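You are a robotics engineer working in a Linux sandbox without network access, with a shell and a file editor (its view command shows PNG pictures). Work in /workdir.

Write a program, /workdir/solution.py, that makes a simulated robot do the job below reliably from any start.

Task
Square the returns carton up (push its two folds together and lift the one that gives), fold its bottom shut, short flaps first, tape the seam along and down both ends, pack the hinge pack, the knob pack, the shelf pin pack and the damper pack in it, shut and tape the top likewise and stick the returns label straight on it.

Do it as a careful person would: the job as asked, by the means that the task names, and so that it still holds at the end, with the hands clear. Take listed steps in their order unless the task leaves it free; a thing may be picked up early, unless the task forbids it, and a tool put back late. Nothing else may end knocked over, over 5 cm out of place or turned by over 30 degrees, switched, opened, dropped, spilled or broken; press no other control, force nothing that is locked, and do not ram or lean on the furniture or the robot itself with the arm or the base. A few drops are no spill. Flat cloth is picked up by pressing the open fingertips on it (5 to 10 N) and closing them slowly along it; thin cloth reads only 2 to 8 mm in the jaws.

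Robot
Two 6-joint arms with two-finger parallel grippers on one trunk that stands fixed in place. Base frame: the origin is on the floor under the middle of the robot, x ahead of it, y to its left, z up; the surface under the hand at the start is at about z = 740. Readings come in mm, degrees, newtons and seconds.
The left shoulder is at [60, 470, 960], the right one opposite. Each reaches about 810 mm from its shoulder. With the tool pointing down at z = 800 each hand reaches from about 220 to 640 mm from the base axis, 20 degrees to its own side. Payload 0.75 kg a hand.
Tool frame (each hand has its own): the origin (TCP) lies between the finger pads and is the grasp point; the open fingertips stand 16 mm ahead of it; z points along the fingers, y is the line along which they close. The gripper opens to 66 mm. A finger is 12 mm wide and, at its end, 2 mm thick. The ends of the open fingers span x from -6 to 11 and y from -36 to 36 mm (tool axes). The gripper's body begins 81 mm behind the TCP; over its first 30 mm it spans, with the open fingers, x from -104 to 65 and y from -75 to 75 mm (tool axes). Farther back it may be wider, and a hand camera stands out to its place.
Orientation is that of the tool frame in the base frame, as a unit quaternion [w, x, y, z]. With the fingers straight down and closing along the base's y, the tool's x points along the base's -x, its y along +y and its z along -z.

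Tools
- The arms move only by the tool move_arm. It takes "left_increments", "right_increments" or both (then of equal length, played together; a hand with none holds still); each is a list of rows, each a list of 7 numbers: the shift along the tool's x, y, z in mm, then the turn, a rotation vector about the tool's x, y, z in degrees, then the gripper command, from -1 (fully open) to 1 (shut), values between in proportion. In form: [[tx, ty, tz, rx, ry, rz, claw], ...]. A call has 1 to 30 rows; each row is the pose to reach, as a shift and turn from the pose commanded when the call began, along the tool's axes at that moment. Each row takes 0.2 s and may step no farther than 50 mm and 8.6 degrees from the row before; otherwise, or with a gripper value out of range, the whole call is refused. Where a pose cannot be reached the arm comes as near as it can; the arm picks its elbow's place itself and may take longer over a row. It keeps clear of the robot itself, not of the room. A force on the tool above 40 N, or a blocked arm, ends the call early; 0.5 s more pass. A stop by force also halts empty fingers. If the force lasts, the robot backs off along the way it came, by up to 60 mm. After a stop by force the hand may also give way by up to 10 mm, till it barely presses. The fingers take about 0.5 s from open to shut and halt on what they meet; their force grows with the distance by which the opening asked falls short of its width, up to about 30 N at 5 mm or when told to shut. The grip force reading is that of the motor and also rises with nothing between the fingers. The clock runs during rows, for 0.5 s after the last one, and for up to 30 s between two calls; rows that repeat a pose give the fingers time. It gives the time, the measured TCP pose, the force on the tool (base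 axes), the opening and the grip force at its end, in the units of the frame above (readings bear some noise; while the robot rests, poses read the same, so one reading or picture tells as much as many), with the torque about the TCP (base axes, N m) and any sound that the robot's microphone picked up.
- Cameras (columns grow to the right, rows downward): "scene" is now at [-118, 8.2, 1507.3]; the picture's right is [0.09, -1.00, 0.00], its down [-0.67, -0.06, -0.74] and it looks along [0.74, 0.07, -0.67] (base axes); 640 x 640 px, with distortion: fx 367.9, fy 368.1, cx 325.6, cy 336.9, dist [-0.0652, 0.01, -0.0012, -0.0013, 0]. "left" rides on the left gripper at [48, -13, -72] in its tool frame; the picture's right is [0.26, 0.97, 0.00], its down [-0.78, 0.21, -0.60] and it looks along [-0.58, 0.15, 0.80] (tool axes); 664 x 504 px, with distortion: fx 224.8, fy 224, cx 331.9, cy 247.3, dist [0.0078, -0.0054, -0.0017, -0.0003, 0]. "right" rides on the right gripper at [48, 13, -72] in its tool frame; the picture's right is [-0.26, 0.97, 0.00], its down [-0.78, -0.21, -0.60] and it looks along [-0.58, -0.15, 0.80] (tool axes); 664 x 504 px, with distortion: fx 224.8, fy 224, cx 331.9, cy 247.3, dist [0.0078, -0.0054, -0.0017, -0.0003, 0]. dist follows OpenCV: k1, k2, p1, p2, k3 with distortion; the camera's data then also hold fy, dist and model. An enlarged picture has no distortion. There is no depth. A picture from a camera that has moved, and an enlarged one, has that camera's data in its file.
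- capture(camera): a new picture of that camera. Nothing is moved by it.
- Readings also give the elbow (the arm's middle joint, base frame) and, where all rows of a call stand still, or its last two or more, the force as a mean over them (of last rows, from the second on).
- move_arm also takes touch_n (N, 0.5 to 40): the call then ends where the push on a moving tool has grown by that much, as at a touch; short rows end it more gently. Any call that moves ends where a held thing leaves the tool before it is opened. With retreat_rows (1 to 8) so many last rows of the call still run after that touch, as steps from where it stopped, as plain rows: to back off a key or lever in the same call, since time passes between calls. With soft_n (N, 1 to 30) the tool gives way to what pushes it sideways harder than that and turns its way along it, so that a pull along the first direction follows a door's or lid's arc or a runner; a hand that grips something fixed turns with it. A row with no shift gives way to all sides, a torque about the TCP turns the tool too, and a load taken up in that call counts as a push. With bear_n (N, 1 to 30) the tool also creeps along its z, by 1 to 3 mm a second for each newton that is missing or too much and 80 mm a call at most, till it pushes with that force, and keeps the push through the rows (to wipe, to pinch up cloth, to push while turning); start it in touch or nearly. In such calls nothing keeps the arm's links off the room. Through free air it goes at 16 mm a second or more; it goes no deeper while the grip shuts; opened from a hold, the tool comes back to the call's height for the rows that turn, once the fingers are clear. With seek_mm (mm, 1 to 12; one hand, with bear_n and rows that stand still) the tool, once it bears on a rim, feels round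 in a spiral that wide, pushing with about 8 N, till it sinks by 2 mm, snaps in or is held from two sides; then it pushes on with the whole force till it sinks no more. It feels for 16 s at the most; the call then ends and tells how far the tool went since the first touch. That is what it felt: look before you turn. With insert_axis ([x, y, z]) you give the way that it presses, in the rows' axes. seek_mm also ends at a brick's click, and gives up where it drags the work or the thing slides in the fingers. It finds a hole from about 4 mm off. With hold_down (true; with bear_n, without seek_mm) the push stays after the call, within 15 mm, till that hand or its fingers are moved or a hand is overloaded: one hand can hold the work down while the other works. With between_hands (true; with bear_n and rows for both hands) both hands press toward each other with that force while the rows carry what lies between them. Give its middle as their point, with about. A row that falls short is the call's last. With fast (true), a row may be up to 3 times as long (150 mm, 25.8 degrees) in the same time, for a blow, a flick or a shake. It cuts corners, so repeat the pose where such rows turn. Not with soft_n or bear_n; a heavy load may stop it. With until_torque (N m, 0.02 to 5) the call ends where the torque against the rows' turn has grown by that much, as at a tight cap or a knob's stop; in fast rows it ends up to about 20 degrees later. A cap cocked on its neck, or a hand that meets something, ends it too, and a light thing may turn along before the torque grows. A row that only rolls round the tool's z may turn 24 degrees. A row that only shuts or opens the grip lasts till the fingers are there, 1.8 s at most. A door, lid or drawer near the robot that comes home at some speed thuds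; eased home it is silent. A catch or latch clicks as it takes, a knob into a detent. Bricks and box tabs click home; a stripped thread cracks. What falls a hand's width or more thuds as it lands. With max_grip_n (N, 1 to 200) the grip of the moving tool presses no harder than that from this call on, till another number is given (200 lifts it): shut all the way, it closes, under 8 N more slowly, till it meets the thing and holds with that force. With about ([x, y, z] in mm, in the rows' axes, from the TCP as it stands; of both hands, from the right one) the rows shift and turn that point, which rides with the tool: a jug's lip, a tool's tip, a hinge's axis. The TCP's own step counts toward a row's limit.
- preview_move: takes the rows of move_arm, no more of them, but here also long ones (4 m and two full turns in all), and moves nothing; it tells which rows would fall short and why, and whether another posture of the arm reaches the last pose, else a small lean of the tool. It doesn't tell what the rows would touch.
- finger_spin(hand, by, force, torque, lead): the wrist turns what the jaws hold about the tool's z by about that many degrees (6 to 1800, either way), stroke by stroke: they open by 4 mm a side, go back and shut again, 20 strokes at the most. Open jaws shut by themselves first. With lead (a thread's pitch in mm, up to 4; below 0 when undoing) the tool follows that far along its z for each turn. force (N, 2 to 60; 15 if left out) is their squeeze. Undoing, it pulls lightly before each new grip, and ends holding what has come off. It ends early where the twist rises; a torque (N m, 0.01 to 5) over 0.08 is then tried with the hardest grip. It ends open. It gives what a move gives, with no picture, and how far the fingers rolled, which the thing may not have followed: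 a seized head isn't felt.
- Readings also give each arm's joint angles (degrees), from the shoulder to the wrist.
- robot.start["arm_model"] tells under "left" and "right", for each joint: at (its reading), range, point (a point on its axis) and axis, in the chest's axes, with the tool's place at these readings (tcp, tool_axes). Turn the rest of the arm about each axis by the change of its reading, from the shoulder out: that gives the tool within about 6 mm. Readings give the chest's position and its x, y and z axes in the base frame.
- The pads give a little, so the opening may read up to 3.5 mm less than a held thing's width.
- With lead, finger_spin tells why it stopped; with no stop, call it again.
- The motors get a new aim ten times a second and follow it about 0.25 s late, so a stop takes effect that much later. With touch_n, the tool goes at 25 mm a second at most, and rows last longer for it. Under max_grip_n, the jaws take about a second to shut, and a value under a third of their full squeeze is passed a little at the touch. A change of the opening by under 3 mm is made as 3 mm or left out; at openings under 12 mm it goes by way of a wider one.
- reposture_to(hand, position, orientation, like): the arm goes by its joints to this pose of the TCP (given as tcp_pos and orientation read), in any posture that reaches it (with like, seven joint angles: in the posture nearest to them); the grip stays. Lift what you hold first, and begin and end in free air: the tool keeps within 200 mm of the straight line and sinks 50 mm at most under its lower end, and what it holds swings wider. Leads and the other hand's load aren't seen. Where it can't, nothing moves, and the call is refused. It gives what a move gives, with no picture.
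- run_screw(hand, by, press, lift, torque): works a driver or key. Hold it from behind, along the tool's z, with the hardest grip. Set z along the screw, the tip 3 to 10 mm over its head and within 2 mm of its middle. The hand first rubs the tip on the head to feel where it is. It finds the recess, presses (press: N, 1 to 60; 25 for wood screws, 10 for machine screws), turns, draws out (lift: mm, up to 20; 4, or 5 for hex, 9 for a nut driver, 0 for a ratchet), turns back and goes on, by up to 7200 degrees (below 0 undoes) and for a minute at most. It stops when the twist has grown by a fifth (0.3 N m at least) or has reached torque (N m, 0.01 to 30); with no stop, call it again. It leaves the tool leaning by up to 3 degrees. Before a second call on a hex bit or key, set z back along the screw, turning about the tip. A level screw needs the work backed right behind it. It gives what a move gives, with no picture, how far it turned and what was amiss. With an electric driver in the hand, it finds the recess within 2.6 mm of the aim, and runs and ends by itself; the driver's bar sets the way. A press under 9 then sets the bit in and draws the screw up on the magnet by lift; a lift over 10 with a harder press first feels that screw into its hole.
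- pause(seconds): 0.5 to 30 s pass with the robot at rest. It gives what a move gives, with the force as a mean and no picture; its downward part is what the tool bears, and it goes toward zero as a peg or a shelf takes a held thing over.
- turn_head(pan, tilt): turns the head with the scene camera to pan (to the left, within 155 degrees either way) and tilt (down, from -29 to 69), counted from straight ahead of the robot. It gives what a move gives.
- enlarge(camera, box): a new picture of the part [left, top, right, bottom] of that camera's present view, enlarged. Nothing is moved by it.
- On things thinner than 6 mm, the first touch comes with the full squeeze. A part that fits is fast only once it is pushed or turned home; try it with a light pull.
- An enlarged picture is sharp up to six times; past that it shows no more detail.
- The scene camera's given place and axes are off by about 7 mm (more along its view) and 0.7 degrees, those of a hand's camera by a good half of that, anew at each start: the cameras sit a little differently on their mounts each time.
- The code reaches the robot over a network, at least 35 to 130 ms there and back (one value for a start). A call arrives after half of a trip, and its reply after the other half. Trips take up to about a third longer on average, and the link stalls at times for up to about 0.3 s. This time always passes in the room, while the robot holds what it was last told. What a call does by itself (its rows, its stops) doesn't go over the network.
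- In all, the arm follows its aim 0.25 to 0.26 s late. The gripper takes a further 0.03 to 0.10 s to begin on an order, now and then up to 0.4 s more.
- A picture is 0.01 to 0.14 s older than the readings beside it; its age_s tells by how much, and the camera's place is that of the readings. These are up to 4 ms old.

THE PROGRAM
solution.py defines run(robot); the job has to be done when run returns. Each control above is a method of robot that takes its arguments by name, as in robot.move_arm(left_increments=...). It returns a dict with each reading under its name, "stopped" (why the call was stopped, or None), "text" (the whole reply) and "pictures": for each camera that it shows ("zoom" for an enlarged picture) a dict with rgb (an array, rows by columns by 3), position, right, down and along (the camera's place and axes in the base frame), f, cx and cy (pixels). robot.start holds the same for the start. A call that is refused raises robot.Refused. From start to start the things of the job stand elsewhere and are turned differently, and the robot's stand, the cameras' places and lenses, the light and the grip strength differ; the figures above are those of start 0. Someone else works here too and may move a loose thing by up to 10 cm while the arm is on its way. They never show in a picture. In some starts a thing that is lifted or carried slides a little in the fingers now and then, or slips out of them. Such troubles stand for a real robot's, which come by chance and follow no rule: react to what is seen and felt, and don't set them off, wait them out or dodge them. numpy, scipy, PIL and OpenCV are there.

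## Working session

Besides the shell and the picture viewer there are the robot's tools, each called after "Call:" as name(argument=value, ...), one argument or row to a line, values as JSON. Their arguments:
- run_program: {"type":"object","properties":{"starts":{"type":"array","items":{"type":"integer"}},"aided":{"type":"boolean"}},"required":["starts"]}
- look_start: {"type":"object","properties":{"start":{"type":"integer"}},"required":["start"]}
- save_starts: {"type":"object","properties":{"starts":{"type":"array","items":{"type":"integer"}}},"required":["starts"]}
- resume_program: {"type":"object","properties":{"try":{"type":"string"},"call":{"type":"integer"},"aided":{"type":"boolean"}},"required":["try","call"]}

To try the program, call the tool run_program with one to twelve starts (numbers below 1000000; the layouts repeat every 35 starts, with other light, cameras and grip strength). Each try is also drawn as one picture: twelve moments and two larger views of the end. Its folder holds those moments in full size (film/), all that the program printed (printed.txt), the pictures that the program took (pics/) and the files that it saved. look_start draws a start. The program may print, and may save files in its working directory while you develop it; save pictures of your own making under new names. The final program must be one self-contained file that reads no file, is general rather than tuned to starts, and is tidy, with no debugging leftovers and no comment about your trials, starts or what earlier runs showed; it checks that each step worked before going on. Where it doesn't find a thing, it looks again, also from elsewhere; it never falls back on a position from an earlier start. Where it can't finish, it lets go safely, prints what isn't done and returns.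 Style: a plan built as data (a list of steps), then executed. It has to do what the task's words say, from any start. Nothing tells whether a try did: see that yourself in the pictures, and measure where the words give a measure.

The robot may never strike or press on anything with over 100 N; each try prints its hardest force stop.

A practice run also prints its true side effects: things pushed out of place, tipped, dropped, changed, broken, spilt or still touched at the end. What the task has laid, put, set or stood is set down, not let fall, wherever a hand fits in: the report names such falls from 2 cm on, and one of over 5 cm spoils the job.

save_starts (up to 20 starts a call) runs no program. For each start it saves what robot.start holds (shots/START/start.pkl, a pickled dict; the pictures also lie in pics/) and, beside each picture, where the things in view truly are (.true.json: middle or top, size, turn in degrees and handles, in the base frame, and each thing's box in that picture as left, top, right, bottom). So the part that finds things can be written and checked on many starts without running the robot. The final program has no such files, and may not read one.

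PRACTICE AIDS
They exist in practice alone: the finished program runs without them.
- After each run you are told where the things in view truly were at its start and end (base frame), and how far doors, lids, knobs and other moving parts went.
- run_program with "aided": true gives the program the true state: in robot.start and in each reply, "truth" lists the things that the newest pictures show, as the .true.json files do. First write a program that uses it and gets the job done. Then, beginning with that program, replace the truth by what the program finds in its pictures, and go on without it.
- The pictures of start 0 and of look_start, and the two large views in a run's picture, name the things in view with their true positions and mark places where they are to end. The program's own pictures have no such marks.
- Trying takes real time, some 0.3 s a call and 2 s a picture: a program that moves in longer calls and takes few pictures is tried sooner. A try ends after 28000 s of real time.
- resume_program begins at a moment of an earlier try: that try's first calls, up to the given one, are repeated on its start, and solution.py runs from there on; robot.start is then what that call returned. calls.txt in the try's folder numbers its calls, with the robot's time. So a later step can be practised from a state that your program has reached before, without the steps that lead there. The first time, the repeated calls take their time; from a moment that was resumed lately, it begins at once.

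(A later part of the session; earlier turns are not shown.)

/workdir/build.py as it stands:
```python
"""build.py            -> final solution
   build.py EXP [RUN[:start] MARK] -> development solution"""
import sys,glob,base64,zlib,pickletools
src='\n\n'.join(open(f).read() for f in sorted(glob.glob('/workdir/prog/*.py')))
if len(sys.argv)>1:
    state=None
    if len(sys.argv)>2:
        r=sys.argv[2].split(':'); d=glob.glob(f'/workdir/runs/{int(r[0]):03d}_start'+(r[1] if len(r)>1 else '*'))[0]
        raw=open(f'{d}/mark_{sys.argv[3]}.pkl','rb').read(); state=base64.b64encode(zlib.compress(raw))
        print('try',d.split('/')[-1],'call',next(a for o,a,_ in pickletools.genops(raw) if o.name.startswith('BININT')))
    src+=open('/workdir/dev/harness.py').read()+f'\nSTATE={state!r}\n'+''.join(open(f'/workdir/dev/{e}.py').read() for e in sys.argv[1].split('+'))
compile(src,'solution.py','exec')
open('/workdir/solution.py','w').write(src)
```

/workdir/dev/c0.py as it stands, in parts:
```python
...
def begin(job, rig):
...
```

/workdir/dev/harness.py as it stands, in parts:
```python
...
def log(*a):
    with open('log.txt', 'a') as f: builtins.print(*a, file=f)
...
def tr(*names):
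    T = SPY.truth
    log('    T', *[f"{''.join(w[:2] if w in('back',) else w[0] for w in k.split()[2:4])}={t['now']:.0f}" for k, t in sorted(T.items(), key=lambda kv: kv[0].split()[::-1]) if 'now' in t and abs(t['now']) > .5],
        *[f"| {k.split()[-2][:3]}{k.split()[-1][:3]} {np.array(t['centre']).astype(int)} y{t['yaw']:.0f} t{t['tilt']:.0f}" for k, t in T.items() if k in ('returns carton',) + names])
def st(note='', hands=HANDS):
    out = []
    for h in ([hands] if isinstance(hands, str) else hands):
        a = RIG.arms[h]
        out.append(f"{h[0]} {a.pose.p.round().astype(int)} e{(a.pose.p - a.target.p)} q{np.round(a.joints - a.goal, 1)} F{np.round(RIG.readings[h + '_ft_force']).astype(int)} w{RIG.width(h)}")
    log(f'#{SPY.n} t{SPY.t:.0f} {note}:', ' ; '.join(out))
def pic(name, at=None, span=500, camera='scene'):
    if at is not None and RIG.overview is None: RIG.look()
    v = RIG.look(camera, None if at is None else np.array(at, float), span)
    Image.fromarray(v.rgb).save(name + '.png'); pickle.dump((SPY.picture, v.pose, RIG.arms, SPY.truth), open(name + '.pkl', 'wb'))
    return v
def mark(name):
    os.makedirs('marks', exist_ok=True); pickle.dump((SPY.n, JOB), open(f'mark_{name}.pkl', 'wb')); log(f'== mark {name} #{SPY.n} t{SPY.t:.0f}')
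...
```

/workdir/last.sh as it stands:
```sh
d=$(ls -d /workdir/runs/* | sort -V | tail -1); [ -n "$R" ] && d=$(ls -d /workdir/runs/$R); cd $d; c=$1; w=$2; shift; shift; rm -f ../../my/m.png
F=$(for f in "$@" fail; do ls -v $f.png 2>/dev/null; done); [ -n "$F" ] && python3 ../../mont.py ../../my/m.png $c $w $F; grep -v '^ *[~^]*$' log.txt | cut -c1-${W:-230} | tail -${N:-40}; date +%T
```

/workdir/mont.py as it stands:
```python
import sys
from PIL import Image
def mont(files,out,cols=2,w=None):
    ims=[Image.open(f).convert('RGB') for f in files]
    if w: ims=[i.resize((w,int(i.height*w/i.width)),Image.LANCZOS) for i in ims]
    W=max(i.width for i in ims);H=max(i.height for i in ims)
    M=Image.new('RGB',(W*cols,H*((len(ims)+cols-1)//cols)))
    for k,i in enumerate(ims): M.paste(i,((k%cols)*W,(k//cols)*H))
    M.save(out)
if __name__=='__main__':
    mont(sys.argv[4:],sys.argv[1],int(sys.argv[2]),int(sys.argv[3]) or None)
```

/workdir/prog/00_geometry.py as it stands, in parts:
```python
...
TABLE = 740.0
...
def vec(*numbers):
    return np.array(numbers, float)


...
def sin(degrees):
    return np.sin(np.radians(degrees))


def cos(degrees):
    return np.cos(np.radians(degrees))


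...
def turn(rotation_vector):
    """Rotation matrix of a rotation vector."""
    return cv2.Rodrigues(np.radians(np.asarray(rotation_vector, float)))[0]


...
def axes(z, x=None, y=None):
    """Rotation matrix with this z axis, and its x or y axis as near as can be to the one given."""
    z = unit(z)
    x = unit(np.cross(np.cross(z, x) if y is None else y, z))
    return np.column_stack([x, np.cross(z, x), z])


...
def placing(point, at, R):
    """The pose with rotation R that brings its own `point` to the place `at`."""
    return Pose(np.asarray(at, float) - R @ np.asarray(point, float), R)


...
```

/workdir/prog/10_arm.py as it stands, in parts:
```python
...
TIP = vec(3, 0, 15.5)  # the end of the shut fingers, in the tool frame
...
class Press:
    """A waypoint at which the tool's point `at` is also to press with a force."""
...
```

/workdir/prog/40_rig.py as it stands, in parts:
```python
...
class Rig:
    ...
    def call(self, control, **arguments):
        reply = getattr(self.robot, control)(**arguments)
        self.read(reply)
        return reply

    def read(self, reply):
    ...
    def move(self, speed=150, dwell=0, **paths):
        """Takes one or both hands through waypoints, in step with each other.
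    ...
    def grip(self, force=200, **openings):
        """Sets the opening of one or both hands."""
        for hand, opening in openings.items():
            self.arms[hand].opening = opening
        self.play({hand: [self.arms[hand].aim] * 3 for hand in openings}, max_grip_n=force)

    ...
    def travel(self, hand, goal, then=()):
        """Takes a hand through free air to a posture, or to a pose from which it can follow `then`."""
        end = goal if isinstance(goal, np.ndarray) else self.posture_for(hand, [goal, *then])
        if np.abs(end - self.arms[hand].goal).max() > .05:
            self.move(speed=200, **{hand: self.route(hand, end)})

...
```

Call:
run_program(
  starts=[0],
  aided=true,
)

```text
start 0: the program ran to its end; ended at 36 s after 26 calls; force stops 0; side effects: returns carton right is still touched; returns carton left is still touched; picture: runs/015_start0/film.png
truly, at the start (base frame, mm): returns carton middle [450.0, -65.0, 742.0], turned -90.0 degrees; hinge pack middle [348.0, 120.0, 759.0], turned -171.0 degrees; returns carton inside top [405.0, -65.0, 828.0], turned -90.0 degrees; knob pack middle [331.0, 227.0, 758.0], turned 142.0 degrees; shelf pin pack middle [495.0, 147.0, 755.0], turned -100.0 degrees; damper pack middle [528.0, 309.0, 756.0], turned 36.0 degrees; returns label middle [595.0, 180.0, 815.0], turned -90.0 degrees; returns carton front bottom flap middle [356.0, -65.0, 742.0], turned to 0.0 degrees (shut 90.0, open 0.0); returns carton left bottom flap middle [360.0, -30.0, 749.0], turned to 0.0 degrees (shut 90.0, open 0.0); returns carton back bottom flap middle [356.0, -235.0, 752.0], turned to 0.0 degrees (shut 90.0, open 0.0); label feeder middle [621.0, 180.0, 777.0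], turned -90.0 degrees; returns carton left wall middle [450.0, -30.0, 749.0], turned to 2.0 degrees (shut 90.0, open 0.0); returns carton back wall middle [450.0, -235.0, 752.0], turned to 178.0 degrees (shut 90.0, open 0.0); returns carton left top flap middle [540.0, -30.0, 749.0], turned to 0.0 degrees (shut 90.0, open 0.0); returns carton front top flap middle [544.0, -65.0, 742.0], turned to 0.0 degrees (shut 90.0, open 0.0); returns carton back top flap middle [544.0, -235.0, 752.0], turned to 0.0 degrees (shut 90.0, open 0.0)
truly, at the end (base frame, mm): returns carton middle [481.0, -44.0, 742.0], turned -87.0 degrees; hinge pack middle [348.0, 120.0, 759.0], turned -171.0 degrees; knob pack middle [331.0, 227.0, 758.0], turned 142.0 degrees; shelf pin pack middle [496.0, 150.0, 755.0], turned -98.0 degrees; damper pack middle [528.0, 309.0, 756.0], turned 36.0 degrees; returns label middle [595.0, 180.0, 815.0], turned -90.0 degrees; returns carton left wall middle [476.0, 55.0, 826.0], turned to 73.9 degrees (shut 90.0, open 0.0); returns carton right wall middle [488.0, -189.0, 826.0], turned to 73.9 degrees (shut 90.0, open 0.0); returns carton left top flap middle [566.0, 59.0, 826.0], turned to 0.0 degrees (shut 90.0, open 0.0); returns carton left bottom flap middle [386.0, 50.0, 826.0], turned to -0.0 degrees (shut 90.0, open 0.0); returns carton back wall middle [483.0, -90.0, 910.0], turned to 106.1 degrees (shut 90.0, open 0.0); returns carton right bottom flap middle [398.0, -193.0, 826.0], turned to 0.0 degrees (shut 90.0, open 0.0); returns carton right top flap middle [578.0, -184.0, 826.0], turned to 0.0 degrees (shut 90.0, open 0.0); returns carton back bottom flap middle [389.0, -95.0, 910.0], turned to 0.0 degrees (shut 90.0, open 0.0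); returns carton back top flap middle [577.0, -85.0, 910.0], turned to 0.0 degrees (shut 90.0, open 0.0); returns carton front top flap middle [575.0, -39.0, 743.0], turned to 0.5 degrees (shut 90.0, open 0.0)
truly, parts that move: returns carton front bottom flap turns from 90 (shut) to 0 (open) degrees: 0 at the start, 0 to 0.3 on the way, 0.3 at the end; returns carton left bottom flap turns from 90 (shut) to 0 (open) degrees: 0 at the start, 0 to 0 on the way, -0 at the end; returns carton back bottom flap turns from 90 (shut) to 0 (open) degrees: 0 at the start, 0 to 0 on the way, 0 at the end; returns carton left wall turns from 90 (shut) to 0 (open) degrees: 2 at the start, 2 to 78.7 on the way, 73.9 at the end; returns carton back wall turns from 90 (shut) to 0 (open) degrees: 178 at the start, 101.3 to 178 on the way, 106.1 at the end; returns carton left top flap turns from 90 (shut) to 0 (open) degrees: 0 at the start, 0 to 0 on the way, 0 at the end; returns carton front top flap turns from 90 (shut) to 0 (open) degrees: 0 at the start, 0 to 0.5 on the way, 0.5 at the end; returns carton back top flap turns from 90 (shut) to 0 (open) degrees: 0 at the start, 0 to 0 on the way, 0 at the end
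```

```bash
cd /workdir && ./last.sh 4 300 'b[0-8]' | tail -n +3 | sed 's/ q\[[^]]*\]//g'
```

```text
#10 t19 in: l [454  67 758] e[ 3.9  2.6 -0.5] F[-5  4  3] w29.9 ; r [ 448 -361  757] e[-1.9 -0.8 -0.1] F[-3 -1  2] w40.1
#12 t21 (2, 8): l [453  66 758] e[ 2.7  1.1 -0.5] F[-1  9  6] w29.9 ; r [ 448 -359  756] e[-2.1  1.3 -1.1] F[-6 -9  1] w39.8
    T baw=178 lw=2 | retcar [451 -63 743] y-90 t0
#13 t23 (4, 12): l [452  66 758] e[ 2.2  1.  -0.4] F[-2 17  6] w29.9 ; r [ 450 -358  762] e[-0.5  1.5 -1.6] F[  3 -14  -5] w39.8
    T baw=176 lw=4 | retcar [451 -63 743] y-90 t0
#14 t24 (7, 15): l [452  66 758] e[ 2.3  1.2 -0.5] F[-2 20  6] w29.9 ; r [ 450 -357  772] e[ 0.1  1.4 -0.1] F[  0 -15  -4] w39.8
    T baw=173 lw=7 | retcar [451 -63 743] y-90 t0
#15 t25 (12, 17): l [452  66 758] e[ 2.3  1.2 -0.5] F[-2 22  5] w29.9 ; r [ 451 -355  787] e[1.  1.5 0.3] F[ -1 -17  -3] w40.1
    T baw=168 lw=12 | retcar [451 -63 743] y-90 t0
#17 t28 35: l [452  66 758] e[ 2.1  1.3 -0.5] F[-3  8  5] w29.9 ; r [ 450 -328  850] e[-0.4  1.3  1.4] F[-1 -5 -4] w40.1
    T baw=144 lw=36 | retcar [451 -64 743] y-90 t1
#19 t30 60: l [452  66 758] e[ 2.4  1.3 -0.6] F[-3  6  4] w30.3 ; r [ 450 -277  899] e[ 0.1 -1.8  0.2] F[-7 -9  5] w40.5
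    T baw=120 lw=60 | retcar [451 -65 743] y-90 t1
#21 t33 90: l [461  74 758] e[10.7  9.1 -0.3] F[-2 10  6] w29.2 ; r [ 468 -227  920] e[ 17.6 -37.1  -1.3] F[ -9 -20   1] w40.1
    T baw=101 lw=79 rw=79 | retcar [464 -66 743] y-88 t1
#23 move_arm: stopped in row 5 (right hand): the arm was blocked (hand on something outside); the commanded pose is now the measured one
Traceback (most recent call last):
  File "solution.py", line 865, in run
    try: experiment(JOB, RIG)
  File "solution.py", line 913, in experiment
    rig.move(speed=70, left=[Press(stop, .8 * push(a, F) * e - 2 * Z) for a in A], right=[Press(fork(a), -push(a, F) * e) for a in A]); st(A[-1]); tr(); pic(f'b{k+2}', mid, 600)
  File "solution.py", line 852, in _checked_move
    out = _move(s, *a, **k); (c, r), (d, e) = s.left.balls(s.left.goal), s.right.balls(s.right.goal)
  File "solution.py", line 642, in move
    self.play({hand: aims + aims[-1:] * dwell * (k == calls - 1) for hand, aims in rows.items()})
  File "solution.py", line 619, in play
    raise Trouble(f"a move ended early ({reason})")
sol.Trouble: a move ended early (stopped in row 5 (right hand): the arm was blocked (hand on something outside); the commanded pose is now the measured one)
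    T baw=106 lw=74 rw=74 | retcar [481 -44 742] y-87 t0
01:07:33
```

View /workdir/my/m.png

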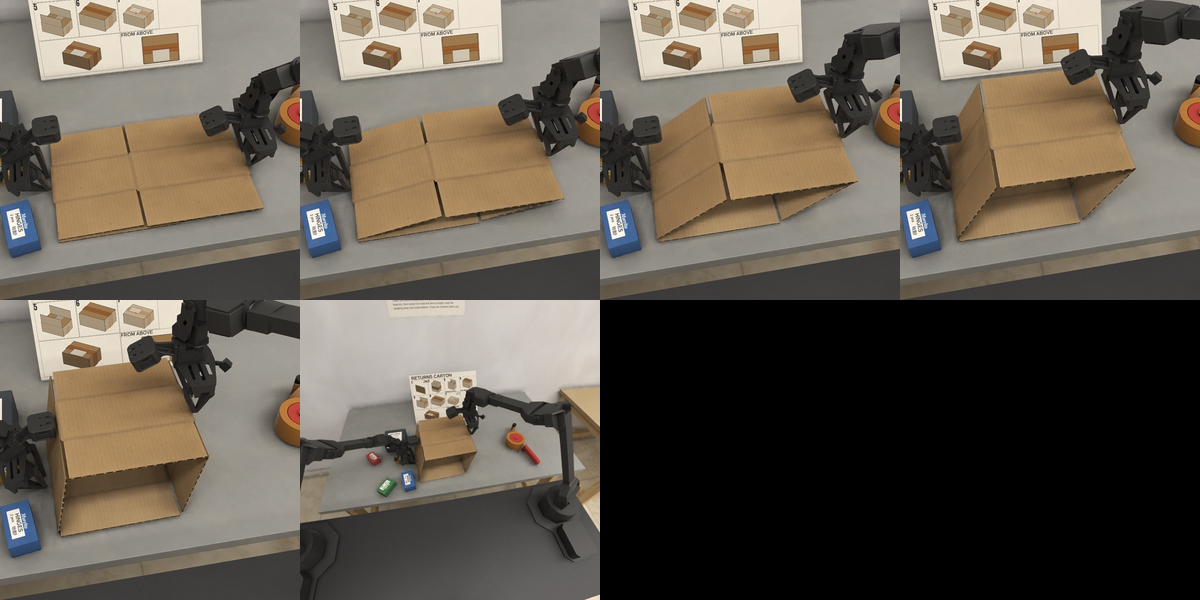

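```bash
cd /workdir && cat > dev/s1.py <<'E'
def experiment(job, rig):
    begin(job, rig)
    c = SPY.truth['returns carton']; e = turn(c['yaw'] * Z) @ X; f = np.cross(Z, e)
    o = vec(*c['centre'][:2], TABLE) - 120 * e
    RR = axes(-Z, x=e); RL = lambda lean: axes(e * sin(lean) - Z * cos(lean), x=-e)
    def fork(a): return placing(TIP, o + e * (240 + 8 + 170 * cos(a)) + Z * (170 * sin(a) - 4), RR)
    def push(a): return min(12, 350 * (240 + 170 * cos(a)) / (240 * 170 * sin(a)))
    now = lambda: 180 - SPY.truth['returns carton back wall']['now']
    rig.grip(right=50, left=40)
    stop = placing(TIP, o - 5 * e + 3 * Z, RL(28))
    rig.travel('left', stop - 12 * e + 40 * Z); rig.travel('right', fork(2) + 18 * e + 40 * Z)
    rig.move(speed=80, left=[stop - 12 * e, stop], right=[fork(2) + 18 * e, fork(2)]); mid = o + 120 * e + 80 * Z
    A = [2, 4, 7, 12, 18, 22, 26, 30, 35, 42, 50, 62]
    rig.move(speed=60, left=[Press(stop, .8 * push(a) * e - 2 * Z) for a in A], right=[Press(fork(a), -push(a) * e) for a in A]); st(A[-1]); tr()
    wall = lambda a: placing(TIP, o + 55 * Z + e * (51.4 * cos(a) / sin(a) - 6), RL(60))
    rig.move(speed=80, left=stop - 10 * e + 5 * Z, right=fork(62)); st('rest'); tr(); pic('b0', mid, 500)
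    rig.move(left=[wall(90), wall(62)]); st('wall'); tr()
    mark('wall')
    for k, top in enumerate((90, 100, 106, 112)):
        A = np.linspace(now(), top, 5)
        rig.move(speed=70, left=[Press(wall(a), 1.4 * push(a) * e) for a in A], right=[Press(fork(a), -1.4 * push(a) * e) for a in A]); st(A[-1]); tr(); pic(f'b{k+1}', mid, 500)
        A = np.linspace(top, top - 22, 4)
        rig.move(speed=70, left=[wall(a) - 6 * e for a in A], right=[fork(a) + 3 * e for a in A]); st('back'); tr()
        if now() > 88: break
    rig.call('pause', seconds=15); tr(); pic('b8', mid, 500)
    mark('square')
E
python3 build.py c0+s1 && python3 dry.py | sort -u -k3 | head
```

```text
(no output)
```

Call:
run_program(
  starts=[0],
  aided=true,
)

```text
start 0: the program ran to its end; ended at 27 s after 14 calls; force stops 0; side effects: none; picture: runs/016_start0/film.png
truly, at the start (base frame, mm): returns carton middle [450.0, -65.0, 742.0], turned -90.0 degrees; hinge pack middle [348.0, 120.0, 759.0], turned -171.0 degrees; returns carton inside top [405.0, -65.0, 828.0], turned -90.0 degrees; knob pack middle [331.0, 227.0, 758.0], turned 142.0 degrees; shelf pin pack middle [495.0, 147.0, 755.0], turned -100.0 degrees; damper pack middle [528.0, 309.0, 756.0], turned 36.0 degrees; returns label middle [595.0, 180.0, 815.0], turned -90.0 degrees; returns carton front bottom flap middle [356.0, -65.0, 742.0], turned to 0.0 degrees (shut 90.0, open 0.0); returns carton left bottom flap middle [360.0, -30.0, 749.0], turned to 0.0 degrees (shut 90.0, open 0.0); returns carton back bottom flap middle [356.0, -235.0, 752.0], turned to 0.0 degrees (shut 90.0, open 0.0); label feeder middle [621.0, 180.0, 777.0], turned -90.0 degrees; returns carton left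 wall middle [450.0, -30.0, 749.0], turned to 2.0 degrees (shut 90.0, open 0.0); returns carton back wall middle [450.0, -235.0, 752.0], turned to 178.0 degrees (shut 90.0, open 0.0); returns carton left top flap middle [540.0, -30.0, 749.0], turned to 0.0 degrees (shut 90.0, open 0.0); returns carton front top flap middle [544.0, -65.0, 742.0], turned to 0.0 degrees (shut 90.0, open 0.0); returns carton back top flap middle [544.0, -235.0, 752.0], turned to 0.0 degrees (shut 90.0, open 0.0)
truly, at the end (base frame, mm): returns carton middle [450.0, -81.0, 742.0], turned -90.0 degrees; hinge pack middle [348.0, 120.0, 759.0], turned -171.0 degrees; returns carton inside top [405.0, -81.0, 828.0], turned -90.0 degrees; knob pack middle [331.0, 227.0, 758.0], turned 142.0 degrees; shelf pin pack middle [495.0, 147.0, 755.0], turned -100.0 degrees; damper pack middle [528.0, 309.0, 756.0], turned 36.0 degrees; returns label middle [595.0, 180.0, 815.0], turned -90.0 degrees; returns carton left wall middle [450.0, -46.0, 749.0], turned to 2.0 degrees (shut 90.0, open 0.0); returns carton left bottom flap middle [360.0, -45.0, 749.0], turned to 0.1 degrees (shut 90.0, open 0.0); returns carton left top flap middle [540.0, -46.0, 749.0], turned to 0.1 degrees (shut 90.0, open 0.0); returns carton back wall middle [449.0, -251.0, 752.0], turned to 178.0 degrees (shut 90.0, open 0.0); returns carton front bottom flap middle [356.0, -80.0, 742.0], turned to 0.0 degrees (shut 90.0, open 0.0); returns carton front top flap middle [544.0, -81.0, 742.0], turned to 0.0 degrees (shut 90.0, open 0.0); returns carton back top flap middle [543.0, -251.0, 751.0], turned to 0.3 degrees (shut 90.0, open 0.0); returns carton back bottom flap middle [355.0, -250.0, 751.0], turned to 0.3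 degrees (shut 90.0, open 0.0); returns carton right bottom flap middle [359.0, -285.0, 745.0], turned to -0.0 degrees (shut 90.0, open 0.0)
truly, parts that move: returns carton front bottom flap turns from 90 (shut) to 0 (open) degrees: 0 at the start, 0 to 0 on the way, 0 at the end; returns carton left bottom flap turns from 90 (shut) to 0 (open) degrees: 0 at the start, 0 to 0.1 on the way, 0.1 at the end; returns carton back bottom flap turns from 90 (shut) to 0 (open) degrees: 0 at the start, 0 to 0.3 on the way, 0.3 at the end; returns carton left wall turns from 90 (shut) to 0 (open) degrees: 2 at the start, 2 to 2 on the way, 2 at the end; returns carton back wall turns from 90 (shut) to 0 (open) degrees: 178 at the start, 178 to 178 on the way, 178 at the end; returns carton left top flap turns from 90 (shut) to 0 (open) degrees: 0 at the start, 0 to 0.1 on the way, 0.1 at the end; returns carton front top flap turns from 90 (shut) to 0 (open) degrees: 0 at the start, 0 to 0 on the way, 0 at the end; returns carton back top flap turns from 90 (shut) to 0 (open) degrees: 0 at the start, 0 to 0.3 on the way, 0.3 at the end
```

```bash
cd /workdir && ./last.sh 5 260 'b[0-8]' | tail -n +3 | sed 's/ q\[[^]]*\]//g'
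```

```text
#10 t23 62: l [443  55 758] e[-6.9 -9.2 -0.2] F[0 0 8] w40.1 ; r [ 446 -262  902] e[-3.9  8.3  0.3] F[-5 -4  0] w50.0
    T baw=178 lw=2 | retcar [450 -81 742] y-90 t0
#11 t24 rest: l [450  75 762] e[ 0.1  0.1 -1.2] F[ 7 -5 -4] w40.1 ; r [ 448 -267  901] e[-1.5  2.4 -0.9] F[-2  0  0] w50.0
    T baw=178 lw=2 | retcar [450 -81 742] y-90 t0
#13 t26 wall: l [450  46 804] e[ 0.   0.6 -1.1] F[-4  3  2] w40.1 ; r [ 448 -267  901] e[-1.5  2.4 -0.9] F[-2 -1  1] w50.0
    T baw=178 lw=2 | retcar [450 -81 742] y-90 t0
== mark wall #13 t26
Traceback (most recent call last):
  File "solution.py", line 865, in run
    try: experiment(JOB, RIG)
  File "solution.py", line 910, in experiment
    rig.move(speed=70, left=[Press(wall(a), 1.4 * push(a) * e) for a in A], right=[Press(fork(a), -1.4 * push(a) * e) for a in A]); st(A[-1]); tr(); pic(f'b{k+1}', mid, 500)
  File "solution.py", line 852, in _checked_move
    out = _move(s, *a, **k); (c, r), (d, e) = s.left.balls(s.left.goal), s.right.balls(s.right.goal)
  File "solution.py", line 629, in move
    legs = {hand: self.leg(self.arms[hand], states[hand][-1], path[min(k, len(path) - 1)])
  File "solution.py", line 844, in _checked_leg
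    way = _leg(arm, state, waypoint); c, r = arm.balls(way[:, :6])
  File "solution.py", line 650, in leg
    way = arm.track(state[:6], [waypoint.pose if isinstance(waypoint, Press) else waypoint])
  File "solution.py", line 250, in track
    way.append(self.posture(start.toward(pose, (k + 1) / count), way[-1]))
  File "solution.py", line 240, in posture
    raise Unreachable(f"the {self.name} hand cannot reach {pose.p.round()}")
sol.Unreachable: the left hand cannot reach [ 450. -133.  805.]
    T baw=178 lw=2 | retcar [450 -81 742] y-90 t0
01:11:47
```

View /workdir/my/m.png

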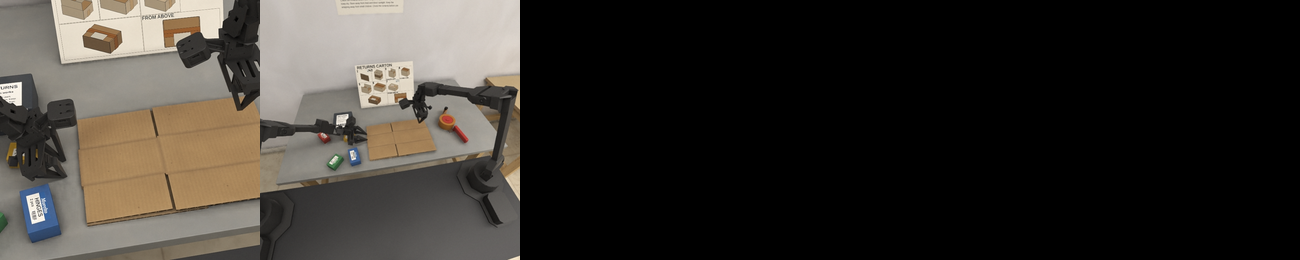

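```bash
cd /workdir && python3 - <<'E'
p='dev/s1.py'; s=open(p).read()
s=s.replace("""    A = [2, 4, 7, 12, 18, 22, 26, 30, 35, 42, 50, 62]
    rig.move(speed=60, left""","""    for A, speed, dwell in (([2], 50, 2), ([4, 7, 12], 15, 0), ([18, 22, 26, 30, 35, 42, 50, 62], 50, 0)):
      rig.move(speed=speed, dwell=dwell, left""").replace("    wall = lambda","    if now() < 40: return\n    wall = lambda")
open(p,'w').write(s)
E
python3 build.py c0+s1
```

```text
(no output)
```

Call:
run_program(
  starts=[0],
  aided=true,
)

```text
start 0: the program ran to its end; ended at 27 s after 12 calls; force stops 0; side effects: none; picture: runs/017_start0/film.png
truly, at the start (base frame, mm): returns carton middle [450.0, -65.0, 742.0], turned -90.0 degrees; hinge pack middle [348.0, 120.0, 759.0], turned -171.0 degrees; returns carton inside top [405.0, -65.0, 828.0], turned -90.0 degrees; knob pack middle [331.0, 227.0, 758.0], turned 142.0 degrees; shelf pin pack middle [495.0, 147.0, 755.0], turned -100.0 degrees; damper pack middle [528.0, 309.0, 756.0], turned 36.0 degrees; returns label middle [595.0, 180.0, 815.0], turned -90.0 degrees; returns carton front bottom flap middle [356.0, -65.0, 742.0], turned to 0.0 degrees (shut 90.0, open 0.0); returns carton left bottom flap middle [360.0, -30.0, 749.0], turned to 0.0 degrees (shut 90.0, open 0.0); returns carton back bottom flap middle [356.0, -235.0, 752.0], turned to 0.0 degrees (shut 90.0, open 0.0); label feeder middle [621.0, 180.0, 777.0], turned -90.0 degrees; returns carton left wall middle [450.0, -30.0, 749.0], turned to 2.0 degrees (shut 90.0, open 0.0); returns carton back wall middle [450.0, -235.0, 752.0], turned to 178.0 degrees (shut 90.0, open 0.0); returns carton left top flap middle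 [540.0, -30.0, 749.0], turned to 0.0 degrees (shut 90.0, open 0.0); returns carton front top flap middle [544.0, -65.0, 742.0], turned to 0.0 degrees (shut 90.0, open 0.0); returns carton back top flap middle [544.0, -235.0, 752.0], turned to 0.0 degrees (shut 90.0, open 0.0)
truly, at the end (base frame, mm): returns carton middle [450.0, -81.0, 742.0], turned -90.0 degrees; hinge pack middle [348.0, 120.0, 759.0], turned -171.0 degrees; returns carton inside top [405.0, -81.0, 828.0], turned -90.0 degrees; knob pack middle [331.0, 227.0, 758.0], turned 142.0 degrees; shelf pin pack middle [495.0, 147.0, 755.0], turned -100.0 degrees; damper pack middle [528.0, 309.0, 756.0], turned 36.0 degrees; returns label middle [595.0, 180.0, 815.0], turned -90.0 degrees; returns carton left wall middle [450.0, -46.0, 749.0], turned to 2.0 degrees (shut 90.0, open 0.0); returns carton left bottom flap middle [360.0, -46.0, 749.0], turned to 0.1 degrees (shut 90.0, open 0.0); returns carton left top flap middle [540.0, -46.0, 749.0], turned to 0.1 degrees (shut 90.0, open 0.0); returns carton back wall middle [450.0, -251.0, 752.0], turned to 178.0 degrees (shut 90.0, open 0.0); returns carton front bottom flap middle [356.0, -81.0, 742.0], turned to 0.0 degrees (shut 90.0, open 0.0); returns carton front top flap middle [544.0, -81.0, 742.0], turned to 0.0 degrees (shut 90.0, open 0.0); returns carton back bottom flap middle [356.0, -251.0, 751.0], turned to 0.3 degrees (shut 90.0, open 0.0); returns carton back top flap middle [544.0, -251.0, 751.0], turned to 0.3 degrees (shut 90.0, open 0.0); label feeder middle [621.0, 180.0, 777.0], turned -90.0 degrees
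truly, parts that move: returns carton front bottom flap turns from 90 (shut) to 0 (open) degrees: 0 at the start, 0 to 0 on the way, 0 at the end; returns carton left bottom flap turns from 90 (shut) to 0 (open) degrees: 0 at the start, 0 to 0.1 on the way, 0.1 at the end; returns carton back bottom flap turns from 90 (shut) to 0 (open) degrees: 0 at the start, 0 to 0.3 on the way, 0.3 at the end; returns carton left wall turns from 90 (shut) to 0 (open) degrees: 2 at the start, 2 to 2 on the way, 2 at the end; returns carton back wall turns from 90 (shut) to 0 (open) degrees: 178 at the start, 178 to 178 on the way, 178 at the end; returns carton left top flap turns from 90 (shut) to 0 (open) degrees: 0 at the start, 0 to 0.1 on the way, 0.1 at the end; returns carton front top flap turns from 90 (shut) to 0 (open) degrees: 0 at the start, 0 to 0 on the way, 0 at the end; returns carton back top flap turns from 90 (shut) to 0 (open) degrees: 0 at the start, 0 to 0.3 on the way, 0.3 at the end
```

```bash
cd /workdir && ./last.sh 5 260 'b[0-8]' | tail -n +3 | sed 's/ q\[[^]]*\]//g'
```

```text
#10 t20 2: l [455  68 758] e[5.  3.1 0.1] F[ 0 13  6] w40.1 ; r [ 450 -357  758] e[-0.   3.3  0.3] F[ -2 -11   4] w50.0
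    T baw=178 lw=2 | retcar [451 -62 742] y-90 t0
#11 t23 12: l [455  68 758] e[5.1 3.1 0.2] F[ 1 14  5] w40.1 ; r [ 450 -355  787] e[-0.3  1.1 -0.1] F[ -1 -12  -5] w50.0
    T baw=178 lw=2 | retcar [451 -62 750] y-90 t4
#12 t27 62: l [442  55 758] e[ -7.6 -10.   -0.4] F[-1  0  5] w40.1 ; r [ 446 -261  901] e[-4.2  9.  -0.8] F[-4 -3 -1] w50.0
    T baw=178 lw=2 | retcar [450 -81 742] y-90 t0
01:13:34
```

View /workdir/my/m.png

```text
The path /workdir/my/m.png does not exist. Please provide a valid path.
```

```bash
cd /workdir && cat > dev/s2.py <<'E'
def experiment(job, rig):
    begin(job, rig)
    now = lambda: 180 - SPY.truth['returns carton back wall']['now']
    rig.grip(right=40, left=30)
    for lean, h, rl, rh in ((28, 1, 0, 2), (28, 2, 0, 2), (28, 3, 0, 2), (28, 4, 0, 2), (28, 5, 0, 2), (23, 1, 0, 2), (34, 2, 0, 2), (19, 1, 0, 2), (28, 1.5, 19, 3), (28, 1.5, 28, 7), (28, 1.5, 28, 9), (28, 3, 28, 8), (10, 1, 28, 8)):
        c = SPY.truth['returns carton']; e = turn(c['yaw'] * Z) @ X; f = np.cross(Z, e)
        o = vec(*c['centre'][:2], TABLE) - 120 * e
        def fork(a): return placing(TIP, o + e * (240 + 7 + 170 * cos(a)) + Z * (170 * sin(a) - 6 + rh), axes(-Z * cos(rl) - e * sin(rl), x=e))
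        stop = placing(TIP, o - 5 * e + h * Z, axes(e * sin(lean) - Z * cos(lean), x=-e))
        rig.move(left=stop - 8 * e + 20 * Z, right=fork(2) + 8 * e + 20 * Z)
        rig.move(speed=60, left=stop - 8 * e, right=fork(2) + 8 * e); out = []
        for a, F in ((2, 8), (5, 8), (5, 12), (5, 16), (8, 16)):
            rig.move(speed=40, dwell=1, left=Press(stop, .9 * F * e), right=Press(fork(a), -F * e)); out.append(now())
            if a == 2: z = [(arm.pose @ vec(-1.4, s * arm.opening / 2, 15.2))[2] - TABLE for arm in (rig.left, rig.right) for s in (-1, 1)]
            if now() > 3.5: break
        log('>', lean, h, rl, rh, np.array(z), np.array(out), SPY.truth['returns carton']['centre'], np.array(rig.readings['left_ft_force']))
        rig.move(speed=40, left=[Press(stop, .9 * F * e), stop - 6 * e], right=[Press(fork(2), -F * e), fork(2) + 6 * e])
E
python3 build.py c0+s2 && python3 dry.py | grep -v '^>' | sort -u -k3 | head
```

```text
(no output)
```

Call:
run_program(
  starts=[0],
  aided=true,
)

```text
start 0: the program ran to its end; ended at 169 s after 100 calls; force stops 0; side effects: none; picture: runs/018_start0/film.png
truly, at the start (base frame, mm): returns carton middle [450.0, -65.0, 742.0], turned -90.0 degrees; hinge pack middle [348.0, 120.0, 759.0], turned -171.0 degrees; returns carton inside top [405.0, -65.0, 828.0], turned -90.0 degrees; knob pack middle [331.0, 227.0, 758.0], turned 142.0 degrees; shelf pin pack middle [495.0, 147.0, 755.0], turned -100.0 degrees; damper pack middle [528.0, 309.0, 756.0], turned 36.0 degrees; returns label middle [595.0, 180.0, 815.0], turned -90.0 degrees; returns carton front bottom flap middle [356.0, -65.0, 742.0], turned to 0.0 degrees (shut 90.0, open 0.0); returns carton left bottom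 flap middle [360.0, -30.0, 749.0], turned to 0.0 degrees (shut 90.0, open 0.0); returns carton back bottom flap middle [356.0, -235.0, 752.0], turned to 0.0 degrees (shut 90.0, open 0.0); label feeder middle [621.0, 180.0, 777.0], turned -90.0 degrees; returns carton left wall middle [450.0, -30.0, 749.0], turned to 2.0 degrees (shut 90.0, open 0.0); returns carton back wall middle [450.0, -235.0, 752.0], turned to 178.0 degrees (shut 90.0, open 0.0); returns carton left top flap middle [540.0, -30.0, 749.0], turned to 0.0 degrees (shut 90.0, open 0.0); returns carton front top flap middle [544.0, -65.0, 742.0], turned to 0.0 degrees (shut 90.0, open 0.0); returns carton back top flap middle [544.0, -235.0, 752.0], turned to 0.0 degrees (shut 90.0, open 0.0)
truly, at the end (base frame, mm): returns carton middle [441.0, -42.0, 742.0], turned -86.0 degrees; hinge pack middle [345.0, 119.0, 759.0], turned -173.0 degrees; returns carton inside top [397.0, -45.0, 828.0], turned -86.0 degrees; knob pack middle [331.0, 227.0, 758.0], turned 142.0 degrees; shelf pin pack middle [495.0, 150.0, 755.0], turned -101.0 degrees; damper pack middle [528.0, 309.0, 756.0], turned 36.0 degrees; returns label middle [595.0, 180.0, 815.0], turned -90.0 degrees; returns carton left wall middle [438.0, -6.0, 749.0], turned to 2.0 degrees (shut 90.0, open 0.0); returns carton right wall middle [456.0, -246.0, 745.0], turned to 2.0 degrees (shut 90.0, open 0.0); returns carton left top flap middle [528.0, 0.0, 749.0], turned to 0.0 degrees (shut 90.0, open 0.0); returns carton left bottom flap middle [349.0, -13.0, 749.0], turned to 0.0 degrees (shut 90.0, open 0.0); returns carton right bottom flap middle [367.0, -253.0, 745.0], turned to 0.2 degrees (shut 90.0, open 0.0); returns carton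 right top flap middle [546.0, -239.0, 745.0], turned to 0.1 degrees (shut 90.0, open 0.0); returns carton back wall middle [454.0, -211.0, 752.0], turned to 178.0 degrees (shut 90.0, open 0.0); returns carton front top flap middle [535.0, -34.0, 742.0], turned to 0.1 degrees (shut 90.0, open 0.0); returns carton front bottom flap middle [348.0, -49.0, 742.0], turned to 0.2 degrees (shut 90.0, open 0.0)
truly, parts that move: returns carton front bottom flap turns from 90 (shut) to 0 (open) degrees: 0 at the start, 0 to 0.3 on the way, 0.2 at the end; returns carton left bottom flap turns from 90 (shut) to 0 (open) degrees: 0 at the start, 0 to 0 on the way, 0 at the end; returns carton back bottom flap turns from 90 (shut) to 0 (open) degrees: 0 at the start, 0 to 0 on the way, 0 at the end; returns carton left wall turns from 90 (shut) to 0 (open) degrees: 2 at the start, 2 to 7.6 on the way, 2 at the end; returns carton back wall turns from 90 (shut) to 0 (open) degrees: 178 at the start, 172.5 to 178 on the way, 178 at the end; returns carton left top flap turns from 90 (shut) to 0 (open) degrees: 0 at the start, 0 to 0 on the way, 0 at the end; returns carton front top flap turns from 90 (shut) to 0 (open) degrees: 0 at the start, 0 to 0.1 on the way, 0.1 at the end; returns carton back top flap turns from 90 (shut) to 0 (open) degrees: 0 at the start, 0 to 0 on the way, 0 at the end
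```

```bash
cd /workdir && ./last.sh 5 260 | tail -n +3
```

```text
> 28 1 0 2 [5.1 5.2 2.4 2.4] [2.  2.  2.  2.  7.5] [450.0, -64.0, 742.0] [-4.7 20.1  5.6]
> 28 2 0 2 [5.7 5.6 1.6 1.7] [2. 2. 2. 2. 2.] [451.0, -63.0, 747.0] [-5.6 20.9  5.1]
> 28 3 0 2 [6.  6.1 1.3 1.3] [2. 2. 2. 2. 2.] [451.0, -61.0, 747.0] [-1.9 20.4  7.4]
> 28 4 0 2 [9.3 9.4 1.3 1.4] [2. 2. 2. 2. 2.] [449.0, -56.0, 746.0] [-2.7 17.8  7.9]
> 28 5 0 2 [10.4 10.2  2.3  2.5] [2. 2. 2. 2. 2.] [450.0, -47.0, 746.0] [-3.2 17.   7. ]
> 23 1 0 2 [4.3 4.4 2.2 2.2] [2. 2. 5.] [448.0, -44.0, 742.0] [-7.  20.9  6.9]
    !! #54 left near shelf pin pack: 1
    !! #55 left near shelf pin pack: 1
> 34 2 0 2 [6.4 6.4 1.5 1.5] [2. 2. 2. 2. 2.] [448.0, -45.0, 747.0] [-2.8 20.3  7.5]
> 19 1 0 2 [3.9 3.8 1.  1.1] [2.  2.  2.  5.2] [450.0, -43.0, 742.0] [-10.3  25.9   6.7]
> 28 1.5 19 3 [9.1 9.2 4.8 4.9] [2. 2. 2. 2. 2.] [450.0, -48.0, 747.0] [-8.3 21.8 11.9]
> 28 1.5 28 7 [5.2 5.3 7.3 7.8] [2.  2.  4.4] [448.0, -43.0, 742.0] [-5.7 16.8  4.5]
    !! #84 left near hinge pack: 2
    !! #85 left near hinge pack: 2
    !! #86 left near hinge pack: 2
> 28 1.5 28 9 [5.6 5.7 9.  9.3] [2.  2.  5.5] [446.0, -42.0, 742.0] [-2.2 15.5  4.4]
    !! #87 left near hinge pack: 2
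    !! #87 left near hinge pack: 2
> 28 3 28 8 [5.8 5.8 9.3 9.6] [2.  2.  2.  5.1] [445.0, -42.0, 742.0] [ 0.5 18.4  9.8]
    !! #95 left near hinge pack: 2
    !! #96 left near hinge pack: -1
    !! #97 left near hinge pack: -1
> 10 1 28 8 [2.1 2.2 8.9 9. ] [2.  2.  5.4] [441.0, -42.0, 742.0] [-2.  15.   2.1]
    !! #100 left near hinge pack: 0
01:19:46
```

```bash
cd /workdir && sed -i 's/o - 5 \* e + 3 \* Z, RL(28)/o - 5 * e + 1.2 * Z, RL(23)/; s/min(12, 350/min(16, 300/; s/\.8 \* push(a) \* e - 2 \* Z/.8 * push(a) * e/' dev/s1.py && python3 build.py c0+s1
```

```text
(no output)
```

Call:
run_program(
  starts=[0],
  aided=true,
)

```text
start 0: the program ran to its end; ended at 68 s after 29 calls; force stops 0; side effects: returns carton right is still touched; picture: runs/019_start0/film.png
truly, at the start (base frame, mm): returns carton middle [450.0, -65.0, 742.0], turned -90.0 degrees; hinge pack middle [348.0, 120.0, 759.0], turned -171.0 degrees; returns carton inside top [405.0, -65.0, 828.0], turned -90.0 degrees; knob pack middle [331.0, 227.0, 758.0], turned 142.0 degrees; shelf pin pack middle [495.0, 147.0, 755.0], turned -100.0 degrees; damper pack middle [528.0, 309.0, 756.0], turned 36.0 degrees; returns label middle [595.0, 180.0, 815.0], turned -90.0 degrees; returns carton front bottom flap middle [356.0, -65.0, 742.0], turned to 0.0 degrees (shut 90.0, open 0.0); returns carton left bottom flap middle [360.0, -30.0, 749.0], turned to 0.0 degrees (shut 90.0, open 0.0); returns carton back bottom flap middle [356.0, -235.0, 752.0], turned to 0.0 degrees (shut 90.0, open 0.0); label feeder middle [621.0, 180.0, 777.0], turned -90.0 degrees; returns carton left wall middle [450.0, -30.0, 749.0], turned to 2.0 degrees (shut 90.0, open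 0.0); returns carton back wall middle [450.0, -235.0, 752.0], turned to 178.0 degrees (shut 90.0, open 0.0); returns carton left top flap middle [540.0, -30.0, 749.0], turned to 0.0 degrees (shut 90.0, open 0.0); returns carton front top flap middle [544.0, -65.0, 742.0], turned to 0.0 degrees (shut 90.0, open 0.0); returns carton back top flap middle [544.0, -235.0, 752.0], turned to 0.0 degrees (shut 90.0, open 0.0)
truly, at the end (base frame, mm): returns carton middle [454.0, -76.0, 742.0], turned -90.0 degrees; hinge pack middle [348.0, 120.0, 759.0], turned -171.0 degrees; knob pack middle [331.0, 227.0, 758.0], turned 142.0 degrees; shelf pin pack middle [495.0, 147.0, 755.0], turned -100.0 degrees; damper pack middle [528.0, 309.0, 756.0], turned 36.0 degrees; returns label middle [595.0, 180.0, 815.0], turned -90.0 degrees; returns carton left wall middle [454.0, 51.0, 828.0], turned to 93.3 degrees (shut 90.0, open 0.0); returns carton left bottom flap middle [364.0, 51.0, 828.0], turned to -0.0 degrees (shut 90.0, open 0.0); returns carton right wall middle [454.0, -193.0, 829.0], turned to 93.3 degrees (shut 90.0, open 0.0); returns carton left top flap middle [543.0, 51.0, 828.0], turned to -0.0 degrees (shut 90.0, open 0.0); returns carton back wall middle [454.0, -66.0, 915.0], turned to 86.7 degrees (shut 90.0, open 0.0); returns carton right bottom flap middle [364.0, -193.0, 828.0], turned to -0.0 degrees (shut 90.0, open 0.0); returns carton right top flap middle [544.0, -193.0, 828.0], turned to -0.0 degrees (shut 90.0, open 0.0); returns carton back bottom flap middle [360.0, -66.0, 915.0], turned to 0.2 degrees (shut 90.0, open 0.0); returns carton back top flap middle [547.0, -66.0, 915.0], turned to 0.1 degrees (shut 90.0, open 0.0); returns carton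 front bottom flap middle [360.0, -76.0, 742.0], turned to 0.4 degrees (shut 90.0, open 0.0)
truly, parts that move: returns carton front bottom flap turns from 90 (shut) to 0 (open) degrees: 0 at the start, 0 to 0.4 on the way, 0.4 at the end; returns carton left bottom flap turns from 90 (shut) to 0 (open) degrees: 0 at the start, 0 to 0 on the way, -0 at the end; returns carton back bottom flap turns from 90 (shut) to 0 (open) degrees: 0 at the start, 0 to 0.2 on the way, 0.2 at the end; returns carton left wall turns from 90 (shut) to 0 (open) degrees: 2 at the start, 2 to 117.5 on the way, 93.3 at the end; returns carton back wall turns from 90 (shut) to 0 (open) degrees: 178 at the start, 62.5 to 178 on the way, 86.7 at the end; returns carton left top flap turns from 90 (shut) to 0 (open) degrees: 0 at the start, 0 to 0 on the way, -0 at the end; returns carton front top flap turns from 90 (shut) to 0 (open) degrees: 0 at the start, 0 to 0 on the way, 0 at the end; returns carton back top flap turns from 90 (shut) to 0 (open) degrees: 0 at the start, 0 to 0.1 on the way, 0.1 at the end
```

```bash
cd /workdir && ./last.sh 5 260 'b[0-8]' | tail -n +3 | sed 's/ q\[[^]]*\]//g'
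```

```text
#10 t20 2: l [456  67 758] e[5.8 3.3 1.3] F[-1 18  5] w40.1 ; r [ 449 -357  757] e[-1.2  3.3 -0.4] F[ -2 -18   3] w50.0
    T baw=178 lw=2 | retcar [451 -62 742] y-90 t0
#11 t24 12: l [456  67 758] e[6.  3.2 1.3] F[-1 17  8] w40.1 ; r [ 449 -353  788] e[-0.7  3.3  0.7] F[  0 -13  -4] w50.0
    T baw=168 lw=12 | retcar [451 -62 742] y-90 t0
#12 t28 62: l [456  67 758] e[6.1 3.3 1.4] F[1 5 2] w40.1 ; r [ 450 -271  902] e[ 0.  -1.   0.3] F[-6 -7  2] w50.0
    T baw=118 lw=62 | retcar [452 -64 743] y-90 t1
#13 t29 rest: l [453  78 758] e[ 2.9  4.6 -3.3] F[ 7 -4 -5] w40.1 ; r [ 450 -271  901] e[-0.1 -1.6 -0.9] F[-5 -4 -1] w50.0
    T baw=124 lw=56 | retcar [450 -53 746] y-89 t1
#15 t32 wall: l [462  60 802] e[11.5 14.5 -3.8] F[-5 10  4] w40.1 ; r [ 453 -276  901] e[ 3.2 -6.5 -0.5] F[-2 -5  5] w50.3
    T baw=106 lw=74 rw=74 | retcar [456 -72 768] y-90 t13
== mark wall #15 t32
#16 t34 90.0: l [445  69 802] e[-4.8 -3.9 -3. ] F[ 7 -3 -6] w40.1 ; r [ 450 -187  921] e[ 0.1  3.1 -0.3] F[-7 -5  0] w50.0
    T baw=76 lw=104 rw=104 | retcar [449 -65 769] y-87 t13
#18 t37 back: l [453  62 803] e[ 3.   4.  -1.9] F[-4  5  2] w40.1 ; r [ 451 -258  910] e[ 1.5 -1.3  0.8] F[6 2 0] w50.0
    T baw=99 lw=81 rw=81 | retcar [452 -70 769] y-89 t13
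#19 t39 100.0: l [445  78 802] e[-5.1 -3.6 -3.1] F[ 5 -3 -7] w40.1 ; r [ 447 -155  919] e[-2.7  5.  -0.2] F[-5 -6 -1] w50.0
    T baw=68 lw=112 rw=112 | retcar [447 -56 769] y-88 t13
#21 t42 back: l [449  68 805] e[-1.3  0.5 -0.8] F[-5  2  2] w40.1 ; r [ 452 -229  918] e[ 2.  -1.1 -0.1] F[ 8  4 -2] w50.0
    T baw=106 lw=74 rw=74 | retcar [453 -56 742] y-90 t0
#22 t44 106.0: l [448  87 804] e[-1.7 -0.4 -1.6] F[ 6 -1 -6] w40.1 ; r [ 449 -143  914] e[-0.9  0.3 -0.9] F[-6 -7  0] w50.0
    T baw=70 lw=110 rw=110 | retcar [453 -72 742] y-90 t0
#24 t47 back: l [450  74 804] e[-0.   0.7 -1.1] F[-5  4  3] w40.1 ; r [ 450 -211  920] e[ 0.2 -0.5 -0.1] F[6 4 0] w50.0
    T baw=100 lw=80 rw=80 | retcar [455 -56 742] y-90 t0
#25 t50 112.0: l [448  92 804] e[-1.9 -1.8 -1.3] F[ 4 -2 -7] w40.1 ; r [ 449 -125  909] e[-1.4  1.2  0.3] F[-6 -7  0] w50.0
    T baw=62 lw=118 rw=118 | retcar [453 -77 742] y-90 t0
#27 t52 back: l [448  80 804] e[-1.6  0.9 -1.2] F[-5  2  2] w40.1 ; r [ 450 -193  922] e[ 0.2 -0.3  0.6] F[7 5 0] w50.0
    T baw=87 lw=93 rw=93 | retcar [454 -76 742] y-90 t0
    T baw=87 lw=93 rw=93 | retcar [454 -76 742] y-90 t0
== mark square #29 t68
01:27:05
```

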